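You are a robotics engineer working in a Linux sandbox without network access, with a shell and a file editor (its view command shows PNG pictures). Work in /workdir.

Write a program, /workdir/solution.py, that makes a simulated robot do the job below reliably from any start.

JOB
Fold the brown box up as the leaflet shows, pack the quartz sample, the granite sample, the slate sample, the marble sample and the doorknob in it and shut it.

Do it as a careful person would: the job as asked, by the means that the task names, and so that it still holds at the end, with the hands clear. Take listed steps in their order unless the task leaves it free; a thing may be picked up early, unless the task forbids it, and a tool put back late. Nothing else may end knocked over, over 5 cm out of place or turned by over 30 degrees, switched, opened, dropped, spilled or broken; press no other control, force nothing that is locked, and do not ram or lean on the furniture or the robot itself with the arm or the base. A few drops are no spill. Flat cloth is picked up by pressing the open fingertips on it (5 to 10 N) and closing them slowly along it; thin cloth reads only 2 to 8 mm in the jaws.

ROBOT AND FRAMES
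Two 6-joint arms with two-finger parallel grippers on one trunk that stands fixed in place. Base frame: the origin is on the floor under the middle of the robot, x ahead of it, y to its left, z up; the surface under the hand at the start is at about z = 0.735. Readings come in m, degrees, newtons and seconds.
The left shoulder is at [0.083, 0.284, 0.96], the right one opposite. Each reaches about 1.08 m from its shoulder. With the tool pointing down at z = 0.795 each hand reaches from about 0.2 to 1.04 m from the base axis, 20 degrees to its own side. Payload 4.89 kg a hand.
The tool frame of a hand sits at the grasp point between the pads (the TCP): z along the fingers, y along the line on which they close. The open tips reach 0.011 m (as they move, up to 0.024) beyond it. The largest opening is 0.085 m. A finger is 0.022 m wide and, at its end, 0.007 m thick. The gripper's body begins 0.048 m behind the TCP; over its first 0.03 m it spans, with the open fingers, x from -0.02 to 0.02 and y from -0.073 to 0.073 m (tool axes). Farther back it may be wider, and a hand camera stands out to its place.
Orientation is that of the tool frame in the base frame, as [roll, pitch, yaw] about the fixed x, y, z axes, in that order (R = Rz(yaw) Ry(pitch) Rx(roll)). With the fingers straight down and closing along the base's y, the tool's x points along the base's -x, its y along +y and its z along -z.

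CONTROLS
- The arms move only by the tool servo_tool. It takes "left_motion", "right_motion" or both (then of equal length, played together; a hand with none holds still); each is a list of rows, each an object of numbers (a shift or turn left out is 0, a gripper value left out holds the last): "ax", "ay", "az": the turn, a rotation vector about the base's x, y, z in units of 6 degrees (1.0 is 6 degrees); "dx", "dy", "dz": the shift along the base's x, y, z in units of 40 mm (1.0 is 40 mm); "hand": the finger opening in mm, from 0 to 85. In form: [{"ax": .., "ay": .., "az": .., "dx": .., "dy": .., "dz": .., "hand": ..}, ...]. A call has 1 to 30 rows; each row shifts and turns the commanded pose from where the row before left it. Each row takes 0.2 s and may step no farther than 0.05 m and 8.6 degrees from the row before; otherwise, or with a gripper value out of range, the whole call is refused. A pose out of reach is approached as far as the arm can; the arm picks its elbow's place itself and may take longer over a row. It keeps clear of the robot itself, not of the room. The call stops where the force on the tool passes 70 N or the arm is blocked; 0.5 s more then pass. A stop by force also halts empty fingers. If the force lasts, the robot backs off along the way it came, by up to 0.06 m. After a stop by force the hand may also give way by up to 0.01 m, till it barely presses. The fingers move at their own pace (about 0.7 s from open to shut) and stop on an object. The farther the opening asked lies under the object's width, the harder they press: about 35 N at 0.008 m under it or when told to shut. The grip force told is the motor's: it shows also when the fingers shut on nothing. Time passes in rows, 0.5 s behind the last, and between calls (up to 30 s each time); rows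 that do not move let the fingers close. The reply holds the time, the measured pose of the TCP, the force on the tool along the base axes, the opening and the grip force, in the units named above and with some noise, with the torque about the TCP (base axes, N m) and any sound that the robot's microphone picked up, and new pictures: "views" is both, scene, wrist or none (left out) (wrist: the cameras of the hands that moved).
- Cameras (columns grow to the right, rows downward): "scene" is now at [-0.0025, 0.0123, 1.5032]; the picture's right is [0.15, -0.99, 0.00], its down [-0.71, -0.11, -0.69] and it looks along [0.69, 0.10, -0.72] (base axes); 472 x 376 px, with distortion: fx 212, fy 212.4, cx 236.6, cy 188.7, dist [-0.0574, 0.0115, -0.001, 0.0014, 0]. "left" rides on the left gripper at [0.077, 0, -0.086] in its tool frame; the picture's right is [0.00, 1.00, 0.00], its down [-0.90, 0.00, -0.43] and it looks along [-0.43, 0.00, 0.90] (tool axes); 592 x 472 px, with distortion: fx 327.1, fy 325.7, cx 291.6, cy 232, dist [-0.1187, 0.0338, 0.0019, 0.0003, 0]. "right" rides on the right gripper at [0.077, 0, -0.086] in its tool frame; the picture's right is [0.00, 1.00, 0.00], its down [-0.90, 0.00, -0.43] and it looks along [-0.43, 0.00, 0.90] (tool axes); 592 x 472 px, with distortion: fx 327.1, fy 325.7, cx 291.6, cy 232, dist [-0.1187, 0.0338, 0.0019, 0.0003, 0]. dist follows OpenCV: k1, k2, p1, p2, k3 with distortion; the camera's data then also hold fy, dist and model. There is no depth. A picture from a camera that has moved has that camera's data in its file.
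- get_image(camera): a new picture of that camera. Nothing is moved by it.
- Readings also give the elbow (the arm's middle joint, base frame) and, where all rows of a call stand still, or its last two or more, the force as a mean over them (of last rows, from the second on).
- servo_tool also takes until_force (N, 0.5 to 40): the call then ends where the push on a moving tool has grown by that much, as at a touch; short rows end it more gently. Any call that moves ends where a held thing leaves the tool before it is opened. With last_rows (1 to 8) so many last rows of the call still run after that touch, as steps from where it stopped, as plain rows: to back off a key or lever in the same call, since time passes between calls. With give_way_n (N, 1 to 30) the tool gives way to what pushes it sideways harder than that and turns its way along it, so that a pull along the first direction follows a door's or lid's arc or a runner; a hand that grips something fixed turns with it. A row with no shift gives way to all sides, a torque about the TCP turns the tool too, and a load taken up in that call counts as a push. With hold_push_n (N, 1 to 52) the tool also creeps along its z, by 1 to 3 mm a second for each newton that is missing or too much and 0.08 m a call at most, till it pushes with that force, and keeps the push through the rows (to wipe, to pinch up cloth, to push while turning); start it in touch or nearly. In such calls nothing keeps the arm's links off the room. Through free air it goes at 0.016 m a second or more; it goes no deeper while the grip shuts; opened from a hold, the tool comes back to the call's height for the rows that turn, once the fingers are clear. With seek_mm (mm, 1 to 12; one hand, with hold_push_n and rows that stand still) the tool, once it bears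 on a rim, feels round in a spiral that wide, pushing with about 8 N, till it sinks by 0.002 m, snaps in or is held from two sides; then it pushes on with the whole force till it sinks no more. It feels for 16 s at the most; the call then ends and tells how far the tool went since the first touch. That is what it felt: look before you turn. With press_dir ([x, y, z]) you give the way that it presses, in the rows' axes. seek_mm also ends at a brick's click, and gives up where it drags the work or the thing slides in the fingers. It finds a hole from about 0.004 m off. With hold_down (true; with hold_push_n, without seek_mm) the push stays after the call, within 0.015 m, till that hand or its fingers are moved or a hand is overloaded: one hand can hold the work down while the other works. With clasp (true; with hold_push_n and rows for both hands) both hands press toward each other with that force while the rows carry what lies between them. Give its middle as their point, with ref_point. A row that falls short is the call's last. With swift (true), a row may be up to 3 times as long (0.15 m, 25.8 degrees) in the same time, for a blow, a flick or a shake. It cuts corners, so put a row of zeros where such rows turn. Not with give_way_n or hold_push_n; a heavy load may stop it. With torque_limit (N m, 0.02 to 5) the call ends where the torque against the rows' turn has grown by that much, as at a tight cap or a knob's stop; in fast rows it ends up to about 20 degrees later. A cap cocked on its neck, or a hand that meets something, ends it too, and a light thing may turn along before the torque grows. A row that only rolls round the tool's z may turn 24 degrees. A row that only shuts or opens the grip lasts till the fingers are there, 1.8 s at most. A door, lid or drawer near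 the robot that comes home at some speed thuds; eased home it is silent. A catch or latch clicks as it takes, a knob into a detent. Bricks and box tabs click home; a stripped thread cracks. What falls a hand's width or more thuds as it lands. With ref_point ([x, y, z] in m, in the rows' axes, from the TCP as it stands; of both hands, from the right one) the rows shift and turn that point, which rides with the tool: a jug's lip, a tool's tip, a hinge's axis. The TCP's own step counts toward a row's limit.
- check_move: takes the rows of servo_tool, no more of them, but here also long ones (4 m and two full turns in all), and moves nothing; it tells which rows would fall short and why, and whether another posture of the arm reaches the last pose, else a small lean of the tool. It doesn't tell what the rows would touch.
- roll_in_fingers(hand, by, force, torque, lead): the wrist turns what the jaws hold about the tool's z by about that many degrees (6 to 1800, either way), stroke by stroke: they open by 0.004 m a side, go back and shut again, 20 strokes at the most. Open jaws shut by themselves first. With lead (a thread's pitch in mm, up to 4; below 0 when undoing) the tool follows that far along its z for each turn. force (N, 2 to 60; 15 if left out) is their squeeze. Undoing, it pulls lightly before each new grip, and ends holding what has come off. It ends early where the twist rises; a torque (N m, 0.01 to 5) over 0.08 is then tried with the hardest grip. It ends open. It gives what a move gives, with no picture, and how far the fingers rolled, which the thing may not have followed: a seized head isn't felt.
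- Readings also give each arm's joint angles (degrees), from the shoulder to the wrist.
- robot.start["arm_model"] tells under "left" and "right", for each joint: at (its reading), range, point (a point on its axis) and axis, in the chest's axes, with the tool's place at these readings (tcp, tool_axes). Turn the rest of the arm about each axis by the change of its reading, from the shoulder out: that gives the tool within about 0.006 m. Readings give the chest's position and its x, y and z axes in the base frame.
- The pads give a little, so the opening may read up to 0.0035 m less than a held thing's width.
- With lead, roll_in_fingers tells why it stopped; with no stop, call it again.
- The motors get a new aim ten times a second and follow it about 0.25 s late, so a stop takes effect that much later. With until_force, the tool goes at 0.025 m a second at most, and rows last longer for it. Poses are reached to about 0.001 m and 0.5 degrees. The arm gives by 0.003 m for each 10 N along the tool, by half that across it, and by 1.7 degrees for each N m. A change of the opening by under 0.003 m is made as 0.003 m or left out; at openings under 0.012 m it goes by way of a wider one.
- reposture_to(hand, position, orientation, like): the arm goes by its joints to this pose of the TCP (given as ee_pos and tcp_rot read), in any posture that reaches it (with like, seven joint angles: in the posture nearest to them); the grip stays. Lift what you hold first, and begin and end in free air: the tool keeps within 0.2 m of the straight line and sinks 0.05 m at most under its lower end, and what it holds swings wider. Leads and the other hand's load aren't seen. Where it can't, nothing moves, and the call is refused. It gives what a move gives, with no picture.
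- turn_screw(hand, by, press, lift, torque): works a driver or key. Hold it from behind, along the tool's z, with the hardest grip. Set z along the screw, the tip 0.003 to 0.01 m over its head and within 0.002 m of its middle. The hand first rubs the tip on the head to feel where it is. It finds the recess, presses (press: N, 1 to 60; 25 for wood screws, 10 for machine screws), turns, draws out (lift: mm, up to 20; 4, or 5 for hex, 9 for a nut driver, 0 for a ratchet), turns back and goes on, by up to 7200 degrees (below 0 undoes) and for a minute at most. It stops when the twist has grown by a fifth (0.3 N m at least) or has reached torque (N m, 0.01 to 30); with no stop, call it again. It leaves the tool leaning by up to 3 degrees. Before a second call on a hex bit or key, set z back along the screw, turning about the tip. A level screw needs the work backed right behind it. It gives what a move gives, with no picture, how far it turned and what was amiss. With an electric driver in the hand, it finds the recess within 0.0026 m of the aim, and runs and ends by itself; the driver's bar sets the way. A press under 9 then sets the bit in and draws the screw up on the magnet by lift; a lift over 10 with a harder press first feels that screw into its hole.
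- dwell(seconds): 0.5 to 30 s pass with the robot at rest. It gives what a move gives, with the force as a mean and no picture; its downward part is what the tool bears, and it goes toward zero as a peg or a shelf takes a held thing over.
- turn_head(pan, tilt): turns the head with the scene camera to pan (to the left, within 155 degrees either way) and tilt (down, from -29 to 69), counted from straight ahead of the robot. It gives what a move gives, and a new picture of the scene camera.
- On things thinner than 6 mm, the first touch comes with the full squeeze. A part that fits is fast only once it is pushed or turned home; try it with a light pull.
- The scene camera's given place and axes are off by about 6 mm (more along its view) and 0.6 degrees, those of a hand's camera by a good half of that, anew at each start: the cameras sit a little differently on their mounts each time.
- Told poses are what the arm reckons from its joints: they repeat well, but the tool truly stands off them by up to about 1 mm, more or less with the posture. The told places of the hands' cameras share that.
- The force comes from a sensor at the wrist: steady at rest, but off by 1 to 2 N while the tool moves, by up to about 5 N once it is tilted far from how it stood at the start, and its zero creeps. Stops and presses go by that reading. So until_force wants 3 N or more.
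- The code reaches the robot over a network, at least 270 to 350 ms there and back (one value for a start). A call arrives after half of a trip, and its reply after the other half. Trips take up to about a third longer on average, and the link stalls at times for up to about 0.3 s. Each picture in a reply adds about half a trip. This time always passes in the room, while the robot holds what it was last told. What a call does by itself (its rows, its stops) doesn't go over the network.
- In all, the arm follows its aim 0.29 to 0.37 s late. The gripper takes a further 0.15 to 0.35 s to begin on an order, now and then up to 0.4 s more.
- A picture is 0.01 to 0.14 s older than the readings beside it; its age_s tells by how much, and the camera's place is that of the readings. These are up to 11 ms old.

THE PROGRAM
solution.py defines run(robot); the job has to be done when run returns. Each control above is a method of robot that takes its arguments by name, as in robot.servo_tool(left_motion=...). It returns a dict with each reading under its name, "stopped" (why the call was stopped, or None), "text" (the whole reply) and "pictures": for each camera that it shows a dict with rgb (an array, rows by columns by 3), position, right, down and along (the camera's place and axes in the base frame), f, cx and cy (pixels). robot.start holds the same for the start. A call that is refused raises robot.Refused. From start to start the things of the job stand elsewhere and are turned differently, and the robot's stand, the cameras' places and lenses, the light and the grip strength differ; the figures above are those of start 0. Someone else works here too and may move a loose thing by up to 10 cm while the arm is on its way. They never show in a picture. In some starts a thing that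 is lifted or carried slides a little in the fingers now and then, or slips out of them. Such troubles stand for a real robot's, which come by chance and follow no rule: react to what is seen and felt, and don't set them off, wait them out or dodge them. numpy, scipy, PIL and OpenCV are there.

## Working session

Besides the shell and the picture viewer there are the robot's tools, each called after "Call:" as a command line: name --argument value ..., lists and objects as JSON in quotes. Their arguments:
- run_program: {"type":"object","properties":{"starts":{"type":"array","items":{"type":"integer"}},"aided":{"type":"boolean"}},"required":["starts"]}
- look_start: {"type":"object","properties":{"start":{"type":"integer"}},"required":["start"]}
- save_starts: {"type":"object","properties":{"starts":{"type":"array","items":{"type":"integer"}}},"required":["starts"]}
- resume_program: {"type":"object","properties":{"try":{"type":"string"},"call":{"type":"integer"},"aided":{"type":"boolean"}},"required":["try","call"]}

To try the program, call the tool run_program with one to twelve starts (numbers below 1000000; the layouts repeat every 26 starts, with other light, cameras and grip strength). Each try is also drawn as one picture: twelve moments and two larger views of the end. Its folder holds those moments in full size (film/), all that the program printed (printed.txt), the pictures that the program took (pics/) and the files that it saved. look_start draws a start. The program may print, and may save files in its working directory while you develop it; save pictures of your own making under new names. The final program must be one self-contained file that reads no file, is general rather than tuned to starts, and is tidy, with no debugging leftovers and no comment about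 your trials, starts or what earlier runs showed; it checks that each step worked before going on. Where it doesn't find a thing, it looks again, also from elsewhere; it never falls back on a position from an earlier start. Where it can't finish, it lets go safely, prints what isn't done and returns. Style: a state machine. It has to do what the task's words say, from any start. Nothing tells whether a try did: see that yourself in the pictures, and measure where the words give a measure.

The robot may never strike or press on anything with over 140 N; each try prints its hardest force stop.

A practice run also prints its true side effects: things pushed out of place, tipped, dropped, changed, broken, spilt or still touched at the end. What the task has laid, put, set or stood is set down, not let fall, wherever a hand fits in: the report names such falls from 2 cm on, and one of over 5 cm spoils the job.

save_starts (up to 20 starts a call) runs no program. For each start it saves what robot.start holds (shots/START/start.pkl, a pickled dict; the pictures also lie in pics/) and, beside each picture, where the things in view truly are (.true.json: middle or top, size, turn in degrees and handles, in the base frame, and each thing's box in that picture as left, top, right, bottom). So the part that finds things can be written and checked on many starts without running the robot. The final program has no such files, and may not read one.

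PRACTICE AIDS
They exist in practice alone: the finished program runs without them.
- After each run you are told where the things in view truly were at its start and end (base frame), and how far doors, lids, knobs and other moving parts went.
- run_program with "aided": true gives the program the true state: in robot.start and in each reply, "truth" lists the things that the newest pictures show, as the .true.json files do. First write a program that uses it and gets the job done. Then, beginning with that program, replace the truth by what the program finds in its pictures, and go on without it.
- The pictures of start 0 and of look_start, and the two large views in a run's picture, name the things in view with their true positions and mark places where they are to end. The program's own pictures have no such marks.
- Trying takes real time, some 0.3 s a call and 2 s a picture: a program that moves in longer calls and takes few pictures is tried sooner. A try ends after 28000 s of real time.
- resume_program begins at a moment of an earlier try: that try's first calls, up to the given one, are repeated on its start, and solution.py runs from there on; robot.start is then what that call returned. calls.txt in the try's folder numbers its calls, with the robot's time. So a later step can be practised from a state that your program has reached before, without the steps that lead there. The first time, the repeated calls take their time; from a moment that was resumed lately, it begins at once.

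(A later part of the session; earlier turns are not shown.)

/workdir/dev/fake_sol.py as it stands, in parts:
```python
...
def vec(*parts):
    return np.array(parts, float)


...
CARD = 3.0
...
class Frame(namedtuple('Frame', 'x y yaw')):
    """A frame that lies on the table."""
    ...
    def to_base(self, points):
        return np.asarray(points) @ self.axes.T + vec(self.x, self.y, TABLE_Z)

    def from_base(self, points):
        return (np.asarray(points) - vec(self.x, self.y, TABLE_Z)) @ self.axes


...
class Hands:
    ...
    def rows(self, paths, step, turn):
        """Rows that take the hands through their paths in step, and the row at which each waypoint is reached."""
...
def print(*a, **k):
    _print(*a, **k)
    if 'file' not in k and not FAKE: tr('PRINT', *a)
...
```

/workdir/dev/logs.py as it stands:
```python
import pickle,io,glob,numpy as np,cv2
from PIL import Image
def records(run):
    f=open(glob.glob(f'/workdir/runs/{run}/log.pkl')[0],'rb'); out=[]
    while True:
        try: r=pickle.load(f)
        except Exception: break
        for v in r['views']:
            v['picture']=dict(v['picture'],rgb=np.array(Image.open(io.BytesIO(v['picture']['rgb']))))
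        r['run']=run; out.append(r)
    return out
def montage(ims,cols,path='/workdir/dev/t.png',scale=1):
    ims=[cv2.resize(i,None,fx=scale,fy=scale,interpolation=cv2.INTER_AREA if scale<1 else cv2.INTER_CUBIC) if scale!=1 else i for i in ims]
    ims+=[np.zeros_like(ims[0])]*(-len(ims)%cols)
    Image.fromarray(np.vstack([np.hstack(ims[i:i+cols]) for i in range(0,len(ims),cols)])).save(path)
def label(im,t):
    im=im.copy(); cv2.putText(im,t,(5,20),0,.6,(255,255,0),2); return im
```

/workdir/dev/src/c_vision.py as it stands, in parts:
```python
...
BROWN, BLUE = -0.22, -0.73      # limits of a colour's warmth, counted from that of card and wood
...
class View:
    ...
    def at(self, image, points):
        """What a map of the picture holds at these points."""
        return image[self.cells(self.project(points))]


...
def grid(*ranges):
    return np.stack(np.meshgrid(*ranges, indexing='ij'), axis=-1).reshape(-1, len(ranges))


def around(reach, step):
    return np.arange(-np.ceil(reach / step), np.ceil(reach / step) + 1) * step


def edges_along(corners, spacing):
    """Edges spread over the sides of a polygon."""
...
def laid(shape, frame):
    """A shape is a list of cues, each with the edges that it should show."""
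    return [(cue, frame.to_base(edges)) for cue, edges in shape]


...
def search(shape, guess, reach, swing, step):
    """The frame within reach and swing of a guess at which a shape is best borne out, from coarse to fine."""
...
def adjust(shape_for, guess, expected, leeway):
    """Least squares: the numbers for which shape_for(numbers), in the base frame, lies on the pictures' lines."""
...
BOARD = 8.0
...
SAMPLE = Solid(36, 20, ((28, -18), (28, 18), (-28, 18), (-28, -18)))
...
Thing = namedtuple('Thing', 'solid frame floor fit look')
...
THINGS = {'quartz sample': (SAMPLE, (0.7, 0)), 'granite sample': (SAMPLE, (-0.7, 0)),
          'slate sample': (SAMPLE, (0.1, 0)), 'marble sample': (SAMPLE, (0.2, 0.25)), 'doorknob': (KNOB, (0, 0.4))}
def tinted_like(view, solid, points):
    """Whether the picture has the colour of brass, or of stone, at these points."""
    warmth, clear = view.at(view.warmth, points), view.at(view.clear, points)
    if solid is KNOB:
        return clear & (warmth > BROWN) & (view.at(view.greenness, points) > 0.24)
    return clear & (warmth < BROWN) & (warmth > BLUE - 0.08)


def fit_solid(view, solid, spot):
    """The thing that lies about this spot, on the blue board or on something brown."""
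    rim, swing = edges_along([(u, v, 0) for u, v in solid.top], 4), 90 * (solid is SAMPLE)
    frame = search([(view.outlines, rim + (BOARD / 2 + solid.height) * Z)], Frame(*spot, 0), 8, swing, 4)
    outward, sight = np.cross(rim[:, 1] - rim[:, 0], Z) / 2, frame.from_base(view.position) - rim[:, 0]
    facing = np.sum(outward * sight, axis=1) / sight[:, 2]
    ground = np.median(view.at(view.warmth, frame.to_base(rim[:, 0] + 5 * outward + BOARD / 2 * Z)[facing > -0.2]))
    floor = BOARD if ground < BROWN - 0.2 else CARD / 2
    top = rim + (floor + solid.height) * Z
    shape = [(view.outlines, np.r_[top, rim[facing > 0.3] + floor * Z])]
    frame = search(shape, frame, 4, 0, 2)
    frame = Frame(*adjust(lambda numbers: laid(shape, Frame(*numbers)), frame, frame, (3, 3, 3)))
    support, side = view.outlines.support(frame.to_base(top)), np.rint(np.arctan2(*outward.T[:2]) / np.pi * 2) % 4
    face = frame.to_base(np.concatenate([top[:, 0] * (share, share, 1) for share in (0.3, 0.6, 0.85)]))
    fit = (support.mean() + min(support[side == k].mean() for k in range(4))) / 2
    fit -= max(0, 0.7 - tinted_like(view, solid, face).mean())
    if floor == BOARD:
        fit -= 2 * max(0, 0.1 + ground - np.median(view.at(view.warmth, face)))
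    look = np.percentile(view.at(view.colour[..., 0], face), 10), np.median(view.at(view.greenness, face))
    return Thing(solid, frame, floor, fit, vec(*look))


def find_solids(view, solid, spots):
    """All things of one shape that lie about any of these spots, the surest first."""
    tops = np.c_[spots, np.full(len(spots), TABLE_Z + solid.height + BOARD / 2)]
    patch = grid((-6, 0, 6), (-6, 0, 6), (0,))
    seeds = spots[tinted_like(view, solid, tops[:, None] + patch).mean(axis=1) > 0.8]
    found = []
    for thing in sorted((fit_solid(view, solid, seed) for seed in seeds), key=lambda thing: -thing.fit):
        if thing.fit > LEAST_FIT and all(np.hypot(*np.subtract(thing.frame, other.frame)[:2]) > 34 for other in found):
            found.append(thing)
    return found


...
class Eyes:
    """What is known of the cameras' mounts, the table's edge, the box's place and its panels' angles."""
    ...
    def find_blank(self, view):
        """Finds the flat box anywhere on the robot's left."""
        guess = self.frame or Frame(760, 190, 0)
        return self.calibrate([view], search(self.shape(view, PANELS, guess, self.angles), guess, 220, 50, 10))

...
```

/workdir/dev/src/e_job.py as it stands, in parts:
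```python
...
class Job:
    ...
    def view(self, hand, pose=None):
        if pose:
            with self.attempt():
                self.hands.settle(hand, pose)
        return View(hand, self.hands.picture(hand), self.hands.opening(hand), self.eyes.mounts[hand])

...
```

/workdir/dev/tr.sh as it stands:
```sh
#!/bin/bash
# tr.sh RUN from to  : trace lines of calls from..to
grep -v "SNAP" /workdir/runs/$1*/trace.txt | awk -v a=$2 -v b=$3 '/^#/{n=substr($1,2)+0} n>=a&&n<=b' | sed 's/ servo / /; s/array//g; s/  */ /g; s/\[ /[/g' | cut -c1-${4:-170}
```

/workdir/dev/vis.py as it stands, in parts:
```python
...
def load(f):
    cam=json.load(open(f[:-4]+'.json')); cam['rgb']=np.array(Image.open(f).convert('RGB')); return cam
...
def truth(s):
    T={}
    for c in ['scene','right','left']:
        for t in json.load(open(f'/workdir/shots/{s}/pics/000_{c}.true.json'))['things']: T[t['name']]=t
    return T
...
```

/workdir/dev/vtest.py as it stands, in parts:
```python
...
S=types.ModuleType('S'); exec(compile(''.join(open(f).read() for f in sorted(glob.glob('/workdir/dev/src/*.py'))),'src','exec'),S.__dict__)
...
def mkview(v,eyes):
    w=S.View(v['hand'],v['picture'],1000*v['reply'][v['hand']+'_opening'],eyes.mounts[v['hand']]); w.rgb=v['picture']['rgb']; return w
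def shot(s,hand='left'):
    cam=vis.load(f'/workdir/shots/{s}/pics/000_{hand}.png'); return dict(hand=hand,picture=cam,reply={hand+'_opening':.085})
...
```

```bash
cd /workdir; cat > dev/q.py <<'E'
import sys; sys.path.insert(0,'/workdir/dev')
from vtest import *
def noise(rgb):
    g=rgb.astype(np.float32); d=g-cv2.GaussianBlur(g,(0,0),1.5); return np.median(np.abs(d[:250]),axis=(0,1))/.6745
for s in range(26):
    print(s,noise(shot(s,'left')['picture']['rgb']),shot(s,'left')['picture']['rgb'][:250].mean().round(),noise(shot(s,'right')['picture']['rgb']),shot(s,'right')['picture']['rgb'][:250].mean().round())
R=[r for r in records('032_start14') if r['kind']=='find_blank']
a,b=R[2]['views'][0],R[3]['views'][0]
d=a['picture']['rgb'].astype(float)-b['picture']['rgb']; print(d[:250].std(axis=(0,1))/2**.5,noise(a['picture']['rgb']),np.corrcoef(d[:250,1:,1].ravel(),d[:250,:-1,1].ravel())[0,1],np.corrcoef(d[:250,:,1].ravel(),d[:250,:,0].ravel())[0,1])
e=S.Eyes(); a['picture']['rgb']=(a['picture']['rgb']/2+b['picture']['rgb']/2); v=mkview(a,e); e.find_blank(v); print(e.fit,v.card_outlines.faint)
R=[r for r in records('032_start14') if r['kind']=='things']
ims=[]
for r in R[:6]:
    print(r['n'],{k:round(v['fit'],2) for k,v in r['out'].items()})
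    ims.append(label(r['views'][0]['picture']['rgb'][:330],str(r['n'])))
montage(ims,3)
E
python3 dev/q.py
```

```text
0 [1.3 1.2 1.1] 124.0 [1.2 1.2 1.2] 118.0
1 [1.3 1.2 1.2] 110.0 [1.1 1.1 1. ] 88.0
2 [1.1 1.  1. ] 90.0 [1.1 1.1 1.1] 67.0
3 [2.7 2.6 2.6] 87.0 [1.  1.  0.9] 76.0
4 [1.2 1.1 1.1] 75.0 [1.1 1.1 1.1] 72.0
5 [1.1 1.  1. ] 82.0 [0.9 0.9 0.9] 74.0
6 [2.2 2.2 2.1] 112.0 [1.5 1.5 1.5] 77.0
7 [1.  0.9 0.9] 93.0 [1.9 1.9 1.9] 83.0
8 [1.4 1.4 1.3] 78.0 [1.5 1.5 1.5] 68.0
9 [1.6 1.6 1.6] 103.0 [1.5 1.5 1.5] 100.0
10 [1.7 1.7 1.7] 82.0 [1.2 1.2 1.2] 88.0
11 [1. 1. 1.] 87.0 [1.4 1.4 1.3] 77.0
12 [1.4 1.4 1.3] 98.0 [0.9 0.9 0.9] 88.0
13 [2.1 2.1 2. ] 94.0 [1.3 1.3 1.3] 83.0
14 [2.1 2.1 2.1] 83.0 [1.8 1.8 1.8] 73.0
15 [1.2 1.2 1.2] 101.0 [0.9 0.9 0.9] 81.0
16 [2.4 2.4 2.3] 101.0 [1.4 1.4 1.4] 98.0
17 [1.1 1.  1. ] 77.0 [1.2 1.2 1.2] 81.0
18 [1.4 1.4 1.3] 93.0 [1.4 1.4 1.4] 74.0
19 [2. 2. 2.] 82.0 [2.3 2.3 2.3] 80.0
20 [1.9 1.8 1.8] 87.0 [1. 1. 1.] 73.0
21 [1.3 1.3 1.2] 100.0 [1. 1. 1.] 84.0
22 [2.4 2.4 2.4] 81.0 [1.  1.  0.9] 79.0
23 [1.7 1.6 1.6] 76.0 [0.9 0.9 0.8] 64.0
24 [1.3 1.3 1.2] 90.0 [1.2 1.2 1.2] 70.0
25 [1.3 1.2 1.2] 88.0 [0.9 0.9 0.9] 68.0
[2.9 2.7 2.6] [2.2 2.1 2.1] 0.5841567687086938 0.8464256131324177
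0.21470309364926612 0.05074889
3 {'quartz sample': 0.3, 'slate sample': 0.19, 'marble sample': 0.17, 'granite sample': 0.15, 'doorknob': 0.3}
18 {'quartz sample': 0.31, 'marble sample': 0.23, 'slate sample': 0.15, 'doorknob': 0.31}
20 {'marble sample': 0.28, 'slate sample': 0.18, 'quartz sample': 0.14, 'doorknob': 0.29}
22 {'quartz sample': 0.27, 'slate sample': 0.24, 'granite sample': 0.16, 'doorknob': 0.29}
24 {'quartz sample': 0.32, 'marble sample': 0.28, 'slate sample': 0.22, 'granite sample': 0.16, 'doorknob': 0.29}
32 {'quartz sample': 0.31, 'marble sample': 0.24, 'slate sample': 0.16, 'doorknob': 0.29}
```

View /workdir/dev/t.png

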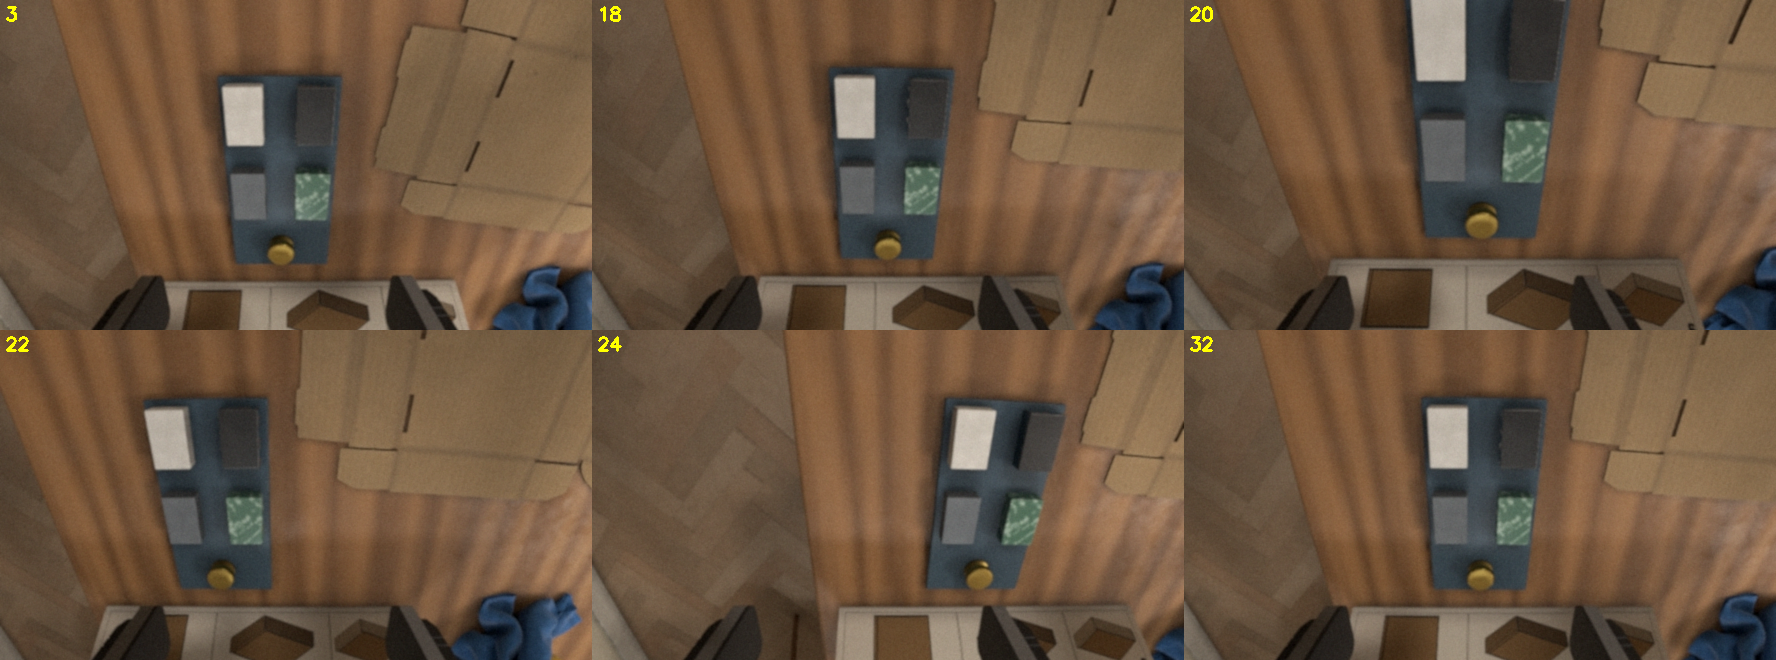

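```bash
cd /workdir; cat dev/ttest.py | head -60; cat dev/edges.json | head -c 600; ls runs | tr '\n' ' '
```

```text
import sys; sys.path.insert(0,'/workdir/dev')
from vtest import *
import pickle,os
ED=json.load(open('/workdir/dev/edges.json'))
def mounts(run):
    p=f'/workdir/dev/mounts_{run}.pkl'
    if not os.path.exists(p):
        e=S.Eyes()
        r=[r for r in records(run) if r['kind']=='calibrate'][0]
        e.frame=S.Frame(*r['pre']['frame']); assert e.calibrate([mkview(v,e) for v in r['views']]); pickle.dump(e.mounts,open(p,'wb'))
    return pickle.load(open(p,'rb'))
def test(v,T,e,edge,tag,ims=None):
    t0=time.time(); w=mkview(v,e); t1=time.time()
    spots=S.grid(np.arange(edge,edge+350,12.),w.position[1]+S.around(260,12))
    out=[]; shp=[]
    for solid in (S.SAMPLE,S.KNOB):
        found=S.find_solids(w,solid,spots,-.1); names=[n for n in S.THINGS if S.THINGS[n][0] is solid]
        good=[f for f in found if f.fit>.15]; nm={id(v):k for k,v in S.named(good,names).items()}
        for f in found:
            d=[(np.hypot(*(np.array(T[n]['centre'][:2])*1000-f.frame[:2])),n) for n in names if n in T]; 
            if d and min(d)[0]<14:
                n=min(d)[1]; t=T[n]; dy=S.wrapped(f.frame.yaw-t['yaw']-90*(t['size'][0]<t['size'][1]),180) if solid is S.SAMPLE else 0
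                out.append(f"{n[:3]}{'' if nm.get(id(f))==n else '!!'+str(nm.get(id(f)))[:3]} {f.fit:.2f} {np.array(f.frame[:2])-1000*np.array(t['centre'][:2])}{dy:.0f}{'' if abs(f.floor+735-1000*t['foot_top_z'][0])<3 else ' FLOOR'} b{f.look[0]:.1f}")
            elif f.fit>0.03: out.append(f"FALSE{solid.width} {f.fit:.2f}")
            if f.fit>.03: shp+=S.laid([(w.outlines,S.edges_along([(a,b,f.floor+solid.height) for a,b in solid.top],5))],f.frame)
    print(tag,' | '.join(out),f'{t1-t0:.1f}+{time.time()-t1:.1f}s',flush=True)
    if ims is not None: ims.append(label(draw(w,shp,1),tag))
if __name__=='__main__':
    ims=[]
    for a in sys.argv[1:]:
        e=S.Eyes()
        if a.isdigit(): test(shot(int(a),'right'),vis.truth(int(a)),e,ED[int(a)][2],a,ims)
        else:
            e.mounts=mounts(a)
            for r in records(a):
                if r['kind']=='things' or r['state'] in('pack','free_lid'): test(r['views'][0],{**r['all_truth'],**r['truth']},e,ED[int(a.split('start')[1])%26][2],f"{a[9:]}:{r['n']}",ims)
    montage(ims[:16],4,scale=.8)
[[0.674, 0.248, 550.0], [0.756, 0.144, 600.0], [0.729, 0.227, 600.0], [0.744, 0.085, 600.0], [0.68, 0.141, 550.0], [0.794, 0.19, 600.0], [0.751, 0.173, 550.0], [0.711, 0.074, 600.0], [0.785, 0.161, 600.0], [0.772, 0.068, 600.0], [0.869, 0.236, 650.0], [0.783, 0.152, 650.0], [0.737, 0.175, 550.0], [0.831, 0.189, 650.0], [0.827, 0.178, 700.0], [0.793, 0.068, 650.0], [0.775, 0.124, 650.0], [0.777, 0.189, 600.0], [0.815, 0.201, 650.0], [0.776, 0.3, 650.0], [0.786, 0.23, 650.0], [0.855, 0.173, 700.0], [0.815, 0.239, 600.0], [0.797, 0.237, 650.0], [0.698, 0.205, 550.0], [0.818, 0.257, 650.0]]002_start1 004_start0 005_start0 006_start0 007_start0 008_start0 009_start0 010_start0 011_start0 012_start0 013_start0 014_start0 015_start0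 016_start0 017_start0 018_start0 019_start0 020_start0 021_start0 022_start0 023_start0 024_start0 025_start0 026_start0 028_start18 028_start24 028_start5 029_start18 029_start21 029_start3 030_start12 030_start18 030_start21 030_start3 031_start10 031_start22 031_start24 031_start5 032_start0 032_start12 032_start14 032_start21 
```

```bash
cd /workdir; python3 - <<'E'
p='dev/src/c_vision.py'; s=open(p).read()
old=s[s.index("def fit_solid("):s.index("def find_solids(")]
new='''def fit_solid(view, solid, spot):
    """The thing that lies about this spot, on the blue board or on something brown.

    Its fit tells how well all four sides show, and whether it has its colour and stands out from the ground by it.
    """
    rim, swing = edges_along([(u, v, 0) for u, v in solid.top], 4), 90 * (solid is SAMPLE)
    frame = search([(view.outlines, rim + (BOARD / 2 + solid.height) * Z)], Frame(*spot, 0), 8, swing, 4)
    outward, sight = np.cross(rim[:, 1] - rim[:, 0], Z) / 2, frame.from_base(view.position) - rim[:, 0]
    facing = np.sum(outward * sight, axis=1) / sight[:, 2]
    ground = np.median(view.at(view.warmth, frame.to_base(rim[:, 0] + 5 * outward + BOARD / 2 * Z)[facing > -0.2]))
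    floor = BOARD if ground < BROWN - 0.2 else CARD / 2
    top = rim + (floor + solid.height) * Z
    shape = [(view.outlines, np.r_[top, rim[facing > 0.3] + floor * Z])]
    frame = search(shape, frame, 4, 0, 2)
    frame = Frame(*adjust(lambda numbers: laid(shape, Frame(*numbers)), frame, frame, (3, 3, 3)))
    support, side = view.outlines.support(frame.to_base(top)), np.rint(np.arctan2(*outward.T[:2]) / np.pi * 2) % 4
    face = frame.to_base(np.concatenate([top[:, 0] * (share, share, 1) for share in (0.3, 0.6, 0.85)]))
    halo = frame.to_base(top[:, 0] + outward * (5 + solid.height * np.maximum(facing, 0))[:, None])
    fit = (support.mean() + min(support[side == k].mean() for k in range(4))) / 2
    inside, outside = tinted_like(view, solid, face).mean(), tinted_like(view, solid, halo).mean()
    if floor == BOARD:
        fit -= 2 * max(0, 0.1 + ground - np.median(view.at(view.warmth, face)))
    FEAT[tuple(frame)] = (fit, inside, outside, np.median(view.at(view.warmth, face)) - ground, support.mean(), np.median(view.at(view.warmth, face)))
    fit -= max(0, 0.7 - inside)
    look = np.percentile(view.at(view.colour[..., 0], face), 10), np.median(view.at(view.greenness, face))
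    return Thing(solid, frame, floor, fit, vec(*look))


FEAT = {}
'''
s=s.replace(old,new); open('/tmp/c_vision_feat.py','w').write(s)
E
cat > dev/ttest.py <<'E'
import sys; sys.path.insert(0,'/workdir/dev')
from vtest import *
import pickle,os
ED=json.load(open('/workdir/dev/edges.json'))
def cases(args):
    for a in args:
        if a.isdigit():
            e=S.Eyes(); yield a,shot(int(a),'right'),vis.truth(int(a)),e,ED[int(a)][2],'things'
        else:
            seen=0
            for r in records(a):
                if r['kind'] in('things','closer','contents'):
                    seen+=r['kind']=='things'
                    if seen>7 and r['kind']=='things': continue
                    e=S.Eyes(); e.mounts=r['pre'].get('mounts',e.mounts); e.frame=S.Frame(*r['pre']['frame']) if r['pre']['frame'] else None
                    yield f"{a}:{r['n']}",r['views'][0],{**r['all_truth'],**r['truth']},e,ED[int(a.split('start')[1])%26][2],r['kind']
def found(case):
    tag,v,T,e,edge,kind=case; w=mkview(v,e); out=[]
    spots=S.grid(np.arange(edge-40,edge+350,12.),w.position[1]+S.around(260,12))
    for solid in (S.SAMPLE,S.KNOB):
        names=[n for n in S.THINGS if S.THINGS[n][0] is solid]
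        for f in S.find_solids(w,solid,spots):
            d=[(np.hypot(*(np.array(T[n]['centre'][:2])*1000-f.frame[:2])),n) for n in names if n in T]
            out.append((min(d)[1][:3] if d and min(d)[0]<16 else f'FALSE{solid.width}',f,min(d)[0] if d else 0))
    return w,out
if __name__=='__main__':
    S.LEAST_FIT=0.0
    for c in cases(sys.argv[1:]):
        w,out=found(c); print(c[0],c[5],' | '.join(f'{n} {f.fit:.2f}' for n,f,d in out),flush=True)
E
cat > dev/q.py <<'E'
import sys; sys.path.insert(0,'/workdir/dev')
from ttest import *
exec(compile(open('/tmp/c_vision_feat.py').read(),'x','exec'),S.__dict__)
S.LEAST_FIT=-0.05; rows=[]
for c in cases(sys.argv[2:]):
    w,out=found(c)
    for n,f,d in out: rows.append((c[0],c[5],n,f.floor,f.frame[0]-c[4],*S.FEAT[tuple(f.frame)]))
pickle.dump(rows,open(sys.argv[1],'wb'))
E
(python3 dev/q.py /tmp/f1.pkl $(seq 0 25) &  python3 dev/q.py /tmp/f2.pkl 032_start14 032_start0 032_start12 032_start21 031_start5 031_start10 031_start22 031_start24; wait) 2>&1 | tail -5
python3 - <<'E'
import pickle,numpy as np
np.set_printoptions(precision=2,suppress=True,linewidth=200)
R=pickle.load(open('/tmp/f1.pkl','rb'))+pickle.load(open('/tmp/f2.pkl','rb'))
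for n in ('qua','gra','sla','mar','doo','FALSE36','FALSE32'):
    a=np.array([r[5:] for r in R if r[2]==n]); print(n,len(a))
    if len(a): print(np.percentile(a,[0,5,50,95,100],axis=0).T)
for r in sorted([r for r in R if r[2].startswith('F')],key=lambda r:-r[5])[:25]: print(r[:4],np.array(r[4:]))
E
```

```text
qua 55
[[ 0.11  0.14  0.34  0.39  0.4 ]
 [ 0.87  0.93  1.    1.    1.  ]
 [ 0.    0.    0.93  1.    1.  ]
 [-0.62 -0.35  0.2   0.35  0.37]
 [ 0.21  0.27  0.37  0.4   0.41]
 [-0.55 -0.52 -0.43 -0.37 -0.36]]
gra 52
[[ 0.01  0.08  0.23  0.3   0.32]
 [ 0.71  0.93  1.    1.    1.  ]
 [ 0.    0.15  0.6   1.    1.  ]
 [-0.61 -0.44  0.2   0.34  0.38]
 [ 0.15  0.17  0.27  0.33  0.35]
 [-0.71 -0.6  -0.5  -0.39 -0.38]]
sla 49
[[-0.03  0.06  0.27  0.32  0.34]
 [ 0.82  1.    1.    1.    1.  ]
 [ 0.    0.03  0.8   1.    1.  ]
 [-0.47 -0.31  0.12  0.25  0.27]
 [ 0.15  0.2   0.3   0.33  0.36]
 [-0.69 -0.65 -0.57 -0.5  -0.5 ]]
mar 45
[[ 0.11  0.13  0.28  0.34  0.37]
 [ 0.77  0.86  1.    1.    1.  ]
 [ 0.04  0.2   0.61  0.96  1.  ]
 [-0.48  0.04  0.11  0.19  0.23]
 [ 0.21  0.25  0.32  0.36  0.38]
 [-0.73 -0.71 -0.62 -0.51 -0.5 ]]
doo 44
[[0.04 0.1  0.31 0.36 0.36]
 [0.62 0.7  0.99 1.   1.  ]
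 [0.   0.   0.   0.   0.21]
 [0.53 0.92 1.11 1.18 1.21]
 [0.12 0.2  0.34 0.38 0.39]
 [0.05 0.16 0.34 0.44 0.47]]
FALSE36 84
[[-0.05 -0.04  0.    0.09  0.24]
 [ 0.62  0.68  0.92  1.    1.  ]
 [ 0.    0.05  0.5   0.76  0.8 ]
 [-0.98 -0.77 -0.44  0.11  0.17]
 [ 0.01  0.04  0.11  0.21  0.27]
 [-0.79 -0.77 -0.48 -0.27 -0.24]]
FALSE32 2
[[0.14 0.15 0.22 0.29 0.3 ]
 [0.76 0.77 0.78 0.79 0.79]
 [0.21 0.21 0.23 0.25 0.25]
 [1.04 1.04 1.05 1.07 1.07]
 [0.25 0.25 0.29 0.32 0.32]
 [0.39 0.39 0.41 0.43 0.43]]
('13', 'things', 'FALSE32', 8.0) [251.41   0.3    0.76   0.21   1.07   0.32   0.39]
('16', 'things', 'FALSE36', 1.5) [268.67   0.24   1.     0.37  -0.41   0.27  -0.73]
('17', 'things', 'FALSE36', 8.0) [172.19   0.17   1.     0.7    0.17   0.21  -0.56]
('19', 'things', 'FALSE36', 1.5) [264.51   0.16   1.     0.33  -0.33   0.21  -0.72]
('16', 'things', 'FALSE32', 8.0) [257.93   0.14   0.79   0.25   1.04   0.25   0.43]
('032_start12:200', 'contents', 'FALSE36', 1.5) [228.39   0.11   0.89   0.7   -0.63   0.14  -0.78]
('10', 'things', 'FALSE36', 1.5) [176.74   0.09   0.91   0.52  -0.18   0.18  -0.53]
('19', 'things', 'FALSE36', 1.5) [165.92   0.09   0.91   0.5   -0.21   0.18  -0.57]
('10', 'things', 'FALSE36', 1.5) [86.9   0.08  0.72  0.24 -0.45  0.17 -0.36]
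('6', 'things', 'FALSE36', 1.5) [96.62  0.08  0.75  0.26 -0.24  0.15 -0.45]
('10', 'things', 'FALSE36', 1.5) [273.29   0.07   0.78   0.28  -0.31   0.14  -0.7 ]
('3', 'things', 'FALSE36', 1.5) [332.45   0.07   0.93   0.24  -0.52   0.13  -0.28]
('4', 'things', 'FALSE36', 8.0) [155.24   0.07   0.93   0.43   0.17   0.13  -0.58]
('3', 'things', 'FALSE36', 8.0) [142.82   0.05   0.68   0.61   0.12   0.11  -0.56]
('032_start12:218', 'closer', 'FALSE36', 1.5) [322.39   0.05   0.81   0.2   -0.56   0.1   -0.46]
('3', 'things', 'FALSE36', 1.5) [341.46   0.05   0.64   0.26  -0.4    0.1   -0.29]
('2', 'things', 'FALSE36', 8.0) [192.52   0.05   0.72   0.65   0.13   0.1   -0.53]
('032_start12:232', 'contents', 'FALSE36', 1.5) [229.24   0.05   0.93   0.48  -0.44   0.14  -0.78]
('032_start21:18', 'things', 'FALSE36', 1.5) [355.28   0.04   0.62   0.    -0.13   0.09  -0.24]
('8', 'things', 'FALSE36', 8.0) [180.85   0.04   0.8    0.41   0.14   0.08  -0.55]
('20', 'things', 'FALSE36', 1.5) [166.48   0.04   0.7    0.5   -0.12   0.12  -0.5 ]
('23', 'things', 'FALSE36', 1.5) [72.86  0.04  1.    0.76 -0.41  0.2  -0.7 ]
('032_start12:245', 'closer', 'FALSE36', 1.5) [338.75   0.04   0.88   0.13  -0.55   0.12  -0.46]
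('1', 'things', 'FALSE36', 1.5) [106.79   0.03   1.     0.8   -0.33   0.22  -0.67]
('14', 'things', 'FALSE36', 1.5) [69.96  0.03  0.78  0.59 -0.68  0.06 -0.57]
```

```bash
cd /workdir; python3 - <<'E'
s=open('/tmp/c_vision_feat.py').read()
old=s[s.index("    FEAT[tuple(frame)]"):s.index("    fit -= max(0, 0.7 - inside)")]
new='''    own = np.median(view.at(view.colour, face), axis=0)
    near, far = (np.linalg.norm((view.at(view.colour, points) - own) * (0.4, 1.5, 1.5), axis=1) for points in (frame.to_base(top[:, 0] - 4 * outward), halo))
    apart = (far - near) / (far + near + 0.1)
    f2 = (apart.mean() + min(apart[side == k].mean() for k in range(4))) / 2
    FEAT[tuple(frame)] = (fit, inside, f2, (fit+f2)/2, np.median(view.at(view.warmth, face)) - ground)
'''
s=s.replace(old,new); open('/tmp/c_vision_feat.py','w').write(s)
E
sed -i "s/min(d)\[0\]<16/min(d)[0]<19/" dev/ttest.py
(python3 dev/q.py /tmp/f1.pkl $(seq 0 25) &  python3 dev/q.py /tmp/f2.pkl 032_start14 032_start0 032_start12 032_start21 031_start5 031_start10 031_start22 031_start24; wait) 2>&1 | tail -5
cat > dev/q2.py <<'E'
import pickle,numpy as np
np.set_printoptions(precision=2,suppress=True,linewidth=200)
for f in ('/tmp/f1.pkl','/tmp/f2.pkl'):
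  R=pickle.load(open(f,'rb')); print(f)
  for n in ('qua','gra','sla','mar','doo','FALSE36','FALSE32'):
    a=np.array([r[5:] for r in R if r[2]==n])
    if len(a): print(n,len(a),*[np.percentile(a[:,k],[0,5,50,95,100]) for k in (0,2,3)])
  for r in sorted([r for r in R if r[2].startswith('F')],key=lambda r:-r[8])[:8]: print(r[:4],np.array(r[4:]))
  for r in sorted([r for r in R if not r[2].startswith('F')],key=lambda r:r[8])[:8]: print(r[:4],np.array(r[4:]))
E
python3 dev/q2.py
```

```text
/tmp/f1.pkl
qua 25 [0.11 0.12 0.34 0.36 0.36] [0.58 0.62 0.71 0.76 0.77] [0.38 0.4  0.52 0.55 0.56]
gra 22 [0.06 0.12 0.22 0.29 0.3 ] [0.13 0.32 0.43 0.51 0.51] [0.09 0.25 0.32 0.37 0.38]
sla 21 [-0.03 -0.02  0.23  0.3   0.32] [-0.14  0.21  0.52  0.57  0.58] [-0.08  0.13  0.38  0.44  0.44]
mar 14 [0.11 0.14 0.28 0.33 0.34] [0.47 0.48 0.55 0.6  0.61] [0.33 0.35 0.39 0.45 0.47]
doo 11 [0.04 0.09 0.29 0.34 0.34] [0.31 0.43 0.64 0.68 0.69] [0.18 0.27 0.45 0.5  0.5 ]
FALSE36 47 [-0.05 -0.04  0.01  0.14  0.24] [-0.04  0.05  0.15  0.41  0.45] [-0.02  0.02  0.09  0.22  0.32]
FALSE32 2 [0.14 0.15 0.22 0.29 0.3 ] [0.33 0.33 0.36 0.38 0.38] [0.26 0.26 0.29 0.31 0.31]
('16', 'things', 'FALSE36', 1.5) [268.67   0.24   1.     0.41   0.32  -0.41]
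('13', 'things', 'FALSE32', 8.0) [251.41   0.3    0.76   0.33   0.31   1.07]
('19', 'things', 'FALSE36', 1.5) [264.51   0.16   1.     0.45   0.3   -0.33]
('16', 'things', 'FALSE32', 8.0) [257.93   0.14   0.79   0.38   0.26   1.04]
('17', 'things', 'FALSE36', 1.5) [268.63   0.     1.     0.44   0.22  -0.89]
('7', 'things', 'FALSE36', 1.5) [268.06   0.02   1.     0.41   0.22  -0.98]
('10', 'things', 'FALSE36', 1.5) [273.29   0.07   0.78   0.34   0.2   -0.31]
('21', 'things', 'FALSE36', 1.5) [262.91  -0.02   1.     0.4    0.19  -0.61]
('22', 'things', 'sla', 8.0) [189.28  -0.02   0.68  -0.14  -0.08   0.08]
('25', 'things', 'gra', 1.5) [110.2    0.06   0.71   0.13   0.09  -0.09]
('2', 'things', 'sla', 8.0) [192.52   0.05   0.72   0.21   0.13   0.13]
('8', 'things', 'doo', 8.0) [270.61   0.04   0.62   0.31   0.18   1.16]
('14', 'things', 'sla', 8.0) [192.75   0.04   1.     0.33   0.18   0.08]
('10', 'things', 'sla', 8.0) [211.81  -0.02   1.     0.46   0.22   0.04]
('19', 'things', 'sla', 8.0) [202.69  -0.03   0.98   0.52   0.24   0.03]
('15', 'things', 'gra', 8.0) [77.03  0.14  1.    0.36  0.25  0.3 ]
/tmp/f2.pkl
qua 30 [0.13 0.2  0.35 0.4  0.4 ] [0.33 0.49 0.77 0.8  0.81] [0.23 0.36 0.56 0.58 0.59]
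gra 30 [0.01 0.08 0.23 0.31 0.32] [0.17 0.25 0.4  0.58 0.61] [0.17 0.19 0.29 0.43 0.44]
sla 30 [0.15 0.17 0.28 0.32 0.34] [0.56 0.56 0.64 0.72 0.74] [0.36 0.38 0.46 0.52 0.54]
mar 31 [0.12 0.17 0.28 0.35 0.37] [0.46 0.49 0.6  0.65 0.7 ] [0.34 0.36 0.43 0.5  0.53]
doo 33 [0.09 0.1  0.33 0.36 0.36] [0.07 0.53 0.66 0.74 0.75] [0.12 0.33 0.48 0.54 0.55]
FALSE36 35 [-0.05 -0.05 -0.01  0.05  0.11] [-0.01  0.1   0.2   0.37  0.45] [-0.02  0.03  0.09  0.21  0.22]
('032_start12:234', 'closer', 'FALSE36', 1.5) [349.93  -0.     0.69   0.45   0.22  -0.23]
('032_start14:3', 'things', 'FALSE36', 1.5) [265.2   -0.01   0.93   0.44   0.22  -0.51]
('032_start12:200', 'contents', 'FALSE36', 1.5) [228.39   0.11   0.89   0.3    0.2   -0.63]
('032_start12:232', 'contents', 'FALSE36', 1.5) [229.24   0.05   0.93   0.34   0.2   -0.44]
('032_start12:245', 'closer', 'FALSE36', 1.5) [338.75   0.04   0.88   0.29   0.16  -0.55]
('032_start12:218', 'closer', 'FALSE36', 1.5) [322.39   0.05   0.81   0.24   0.14  -0.56]
('032_start21:18', 'things', 'FALSE36', 1.5) [355.28   0.04   0.62   0.24   0.14  -0.13]
('032_start21:18', 'things', 'FALSE36', 1.5) [348.18   0.02   0.79   0.24   0.13  -0.43]
('032_start12:245', 'closer', 'doo', 8.0) [243.65   0.17   0.94   0.07   0.12   1.01]
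('032_start14:3', 'things', 'gra', 8.0) [110.62   0.01   1.     0.33   0.17   0.03]
('032_start14:20', 'things', 'gra', 8.0) [111.8    0.08   1.     0.29   0.19   0.3 ]
('032_start14:34', 'things', 'gra', 8.0) [111.75   0.09   0.99   0.29   0.19   0.3 ]
('032_start21:3', 'things', 'gra', 8.0) [104.01   0.26   1.     0.17   0.21   0.18]
('032_start14:22', 'things', 'gra', 8.0) [110.85   0.16   1.     0.28   0.22   0.13]
('031_start22:3', 'things', 'gra', 8.0) [108.07   0.22   1.     0.24   0.23   0.16]
('032_start14:20', 'things', 'qua', 8.0) [111.48   0.13   0.93   0.33   0.23   0.1 ]
```

```bash
cd /workdir; dev/tr.sh 031_start24 6 27 200; echo; dev/tr.sh 031_start10 6 27 200; python3 - <<'E'
import sys; sys.path.insert(0,'dev')
from logs import *
for run in ('031_start24','031_start10','031_start5','031_start22'):
    for r in records(run):
        if r['kind']=='find_blank':
            t=[v for k,v in r['all_truth'].items() if 'shirt' in k]
            print(run,r['n'],np.round(r['true_frame'],0),t and {k:t[0][k] for k in t[0] if k in('centre','yaw','size')})
E
```

```text
#6 picture left | 
 EYES find_blank True f0.26 [699.8 203. -30.3] err[1.9 -1.7 0.3] cpu 0.8
 EYES find_edge True 550.9086383987358 cpu 0.0
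 EYES cloth_on_blank [163. 197.] cpu 0.0
#7 t18 free_blank L[162.5 197.5 100.3] f[-0.6 0.3 -0.8] w0.0 R[-44.9 44.6 110.1] f[-0.8 -0. 0.5] w60.4 | b[-2.6 0.5] -0.3
#8 t23 free_blank L[162.6 198.1 18.1] f[-0.8 0.4 1.8] w0.0 | b[-2.6 0.4] -0.2 stopped in row 3 (left hand): the force on the tool changed by as much as was asked; the commanded pose now lies on the ro
#9 t25 free_blank L[162.9 198.3 15.3] f[-2.6 -0. 10.7] w0.0 | b[-2.6 0.4] -0.2
#10 t27 free_blank R[-44. 43.6 11.7] f[0.8 -1.5 6.4] w62.1 | b[-5.3 7.2] -0.5
#11 t31 free_blank R[-106. 44.2 4.7] f[7. -0.4 18.5] w62.7 | b[-59.2 5.2] -9.8
#12 t33 free_blank R[-44.1 43.8 73.9] f[-1.1 -0.1 0.3] w60.4 | b[6.4 5.5] -10.3
#13 t35 free_blank L[227.5 196.9 117.1] f[-0.8 0.9 -1.4] w0.0 | b[6.4 5.5] -10.3
#14 t38 place_blank R[176.2 -365.5 199.7] f[-0.1 0.3 -0.1] w85.2 | b[6.3 5.5] -10.3
#15 t41 place_blank L[0.3 60.6 240.6] f[-0.2 0.5 -0.5] w0.0 | b[6.3 5.6] -10.3
#16 picture left | 
 EYES find_blank True f0.26 [654.7 235.6 -40.4] err[2.7 -1.9 0.2] cpu 0.8
 EYES find_edge True 550.9086383987358 cpu 0.0
 EYES cloth_on_blank [157. 212.] cpu 0.0
#17 t47 free_blank L[156.8 212.4 100.6] f[-0.8 0.6 -0.1] w0.0 R[-44.1 44.9 109.7] f[-0.8 -0.3 0.5] w60.4 | b[-3.3 -0.4] -0.2
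#18 t52 free_blank L[156.8 212.9 11.9] f[-1.2 0.7 1.9] w0.0 | b[-3.3 -0.5] -0.2 stopped in row 3 (left hand): the force on the tool changed by as much as was asked; the commanded pose now lies on the 
#19 t54 free_blank L[157. 213. 10.3] f[-2.3 -1.4 12.8] w0.0 | b[-3.3 -0.5] -0.2
#20 t56 free_blank R[-44.4 43.5 11.4] f[0.8 -2.8 6.3] w62.1 | b[-6.5 7.2] -0.4
#21 t60 free_blank R[-106.2 45.4 4.7] f[6.2 -0.1 18.8] w62.4 | b[-62.5 6.4] -8.9
#22 t63 free_blank R[-45.6 44.9 73.4] f[-0.9 0.1 0.1] w60.4 | b[4. 7.2] -9.4
#23 t65 free_blank L[221.8 212.9 119.3] f[-1. 0.7 -0.3] w0.0 | b[3.9 7.2] -9.4
#24 t68 place_blank R[294. -336. 200.4] f[-0.7 0.2 -0.4] w85.2 | b[4. 7.1] -9.3
#25 t71 place_blank L[0.6 59.6 238.6] f[0.5 0.2 -0.4] w0.0 | b[3.9 7.1] -9.4
#26 picture left | 
 EYES find_blank True f0.25 [615.9 278.5 -49.4] err[3.1 -2.1 0.4] cpu 1.0
 EYES find_edge True 551.9086383987358 cpu 0.0
 EYES cloth_on_blank [166. 227.] cpu 0.0
#27 t77 free_blank L[165.5 227.4 100.3] f[-1.8 0.9 0.3] w0.0 R[-44.7 45.9 111.1] f[-1.2 -1.1 -0.3] w60.4 | b[-3.6 -1. ] -0.4

#6 picture left | 
 EYES find_blank True f0.20 [864.2 238.7 -5.7] err[-4.7 2.7 -0.3] cpu 0.8
 EYES find_edge False 645.2256857855361 cpu 0.0
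 EYES cloth_on_blank [133. 173.] cpu 0.0
#7 t18 free_blank L[133.1 172.8 100.3] f[0.2 -0.9 -0.5] w0.0 R[-45. 45.6 110.2] f[0.9 -0.5 -0.2] w60.3 | b[4.9 -2.4] 0.2
#8 t23 free_blank L[133. 172.7 9.5] f[0.4 -1.2 1.7] w0.0 | fbe=4 b[5. -2.3] 0.4 stopped in row 3 (left hand): the force on the tool changed by as much as was asked; the commanded pose now lies on the 
#9 t25 free_blank L[133.4 172.8 8.6] f[-2. -1.3 13.2] w0.0 | fbe=4 b[5. -2.3] 0.4
#10 t27 free_blank R[-43.4 43. 12.6] f[3.1 -3.4 6.6] w62.3 | fbe=4 b[3.7 2.5] 0.0
#11 t32 free_blank R[-106.3 43.7 3.5] f[7.2 -0.5 17.7] w63.2 | fs=4 fbe=4 b[-59.1 6.1] -0.6
#12 t33 free_blank R[-44.8 44.5 71.4] f[0.8 -0.7 -0.7] w60.3 | fbe=4 b[5.1 5.8] -0.8
#13 t35 free_blank L[197.8 173. 118.4] f[0.2 -0.8 -0.8] w0.0 | fbe=4 b[5.1 5.8] -0.8
#14 t38 place_blank R[-58.5 -358.3 200.1] f[0.2 -0.3 -0.1] w85.3 | fbe=4 b[5.2 5.7] -0.8
#15 t40 place_blank L[0.3 59.3 240. ] f[0.2 0. -0.5] w0.0 | fbe=4 b[5.2 5.8] -0.9
#16 picture left | fbe=4
 EYES find_blank True f0.21 [801.1 253.2 -6.8] err[-4.1 2.8 -0.2] cpu 0.7
 EYES find_edge True 646.2256857855361 cpu 0.0
 EYES cloth_on_blank [181. 176.] cpu 0.0
#17 t46 free_blank L[181.5 175.8 100.1] f[0.2 -1.1 -0.4] w0.0 R[-45.8 45.2 109.9] f[1. -0.9 -0.8] w60.3 | fbe=4 b[4.3 -2.3] 0.2
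#18 t51 free_blank L[181.3 176.3 7.3] f[-0.1 -1.3 1.2] w0.0 | fbe=4 b[4.3 -2.3] 0.2 stopped in row 3 (left hand): the force on the tool changed by as much as was asked; the commanded pose now lies on 
#19 t53 free_blank L[181.4 176.2 6.9] f[-1.6 -1.5 11.5] w0.0 | fbe=4 b[4.3 -2.3] 0.2
#20 t55 free_blank R[-44.6 43.3 11.9] f[2.7 -2.8 6.3] w62.3 | fs=3 fbe=4 b[2.5 4.8] 0.9
#21 t59 free_blank R[-108.2 44.6 3.5] f[5.4 -1.2 18.9] w63.5 | fs=4 b[-61.1 11.7] 2.8
#22 t61 free_blank R[-45.9 45.4 73. ] f[1.1 -0.4 -0.8] w60.3 | b[3.7 11.5] 2.8
#23 t63 free_blank L[246.6 176.2 117.9] f[0.7 -1. -1.2] w0.0 | b[3.7 11.5] 3.0
#24 t66 place_blank R[13.1 -367.6 199.6] f[0.1 0.1 -0.4] w85.3 | b[3.9 11.6] 2.9
#25 t68 place_blank L[-0.5 58.9 240.3] f[0.5 -0.2 -0.2] w0.0 | b[3.8 11.5] 2.8
#26 picture left | 
 EYES find_blank True f0.19 [737.3 274.7 -4.3] err[-4.4 3. -0.4] cpu 0.7
 EYES find_edge True 646.2256857855361 cpu 0.0
 EYES cloth_on_blank [166. -130.] cpu 0.0
#27 t73 free_blank L[117.7 -77.2 141.6] f[0.4 -0.8 -0.2] w0.0 R[-32.2 -72.8 131.2] f[0.5 -0.8 -0.3] w60.3 | b[4.5 -2.6] 0.5 left hand out of reach, approached as far as the arm can: row 8 (row 8: the 
031_start24 1 [698. 205. -31.] []
031_start24 6 [698. 205. -31.] []
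031_start24 16 [652. 237. -41.] {'centre': [0.959, 0.309, 0.759]}
031_start24 26 [613. 281. -50.] {'centre': [0.95, 0.316, 0.759]}
031_start24 37 [588. 324. -61.] {'centre': [0.943, 0.32, 0.759]}
031_start24 38 [588. 324. -61.] {'centre': [0.943, 0.32, 0.759]}
031_start24 40 [588. 324. -61.] {'centre': [0.943, 0.32, 0.759]}
031_start24 42 [588. 324. -61.] {'centre': [0.943, 0.32, 0.759]}
031_start24 44 [588. 324. -61.] {'centre': [0.943, 0.32, 0.759]}
031_start10 1 [869. 236.  -5.] []
031_start10 6 [869. 236.  -5.] {'centre': [1.066, 0.355, 0.768]}
031_start10 16 [805. 250.  -7.] {'centre': [1.053, 0.355, 0.764]}
031_start10 26 [742. 272.  -4.] {'centre': [1.034, 0.352, 0.759]}
031_start10 33 [742. 272.  -4.] {'centre': [1.034, 0.352, 0.759]}
031_start10 40 [742. 272.  -4.] {'centre': [1.034, 0.352, 0.759]}
031_start10 47 [742. 272.  -4.] {'centre': [1.034, 0.352, 0.759]}
031_start5 1 [794. 190.  -8.] []
031_start5 6 [794. 190.  -8.] []
031_start5 16 [730. 211.  -8.] {'centre': [1.003, 0.306, 0.764]}
031_start5 26 [666. 231.  -7.] {'centre': [0.984, 0.303, 0.759]}
031_start5 33 [666. 231.  -7.] {'centre': [0.984, 0.303, 0.759]}
031_start5 40 [666. 231.  -7.] {'centre': [0.984, 0.303, 0.759]}
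031_start5 47 [666. 231.  -7.] {'centre': [0.984, 0.303, 0.759]}
031_start22 1 [815. 239. -11.] []
031_start22 6 [815. 239. -11.] {'centre': [1.016, 0.354, 0.768]}
031_start22 16 [815. 239. -11.] {'centre': [1.014, 0.355, 0.761]}
031_start22 26 [815. 239. -11.] {'centre': [1.015, 0.355, 0.759]}
031_start22 36 [815. 239. -11.] {'centre': [1.014, 0.355, 0.759]}
031_start22 46 [815. 239. -11.] {'centre': [1.014, 0.355, 0.758]}
031_start22 56 [815. 239. -11.] {'centre': [1.014, 0.355, 0.758]}
```

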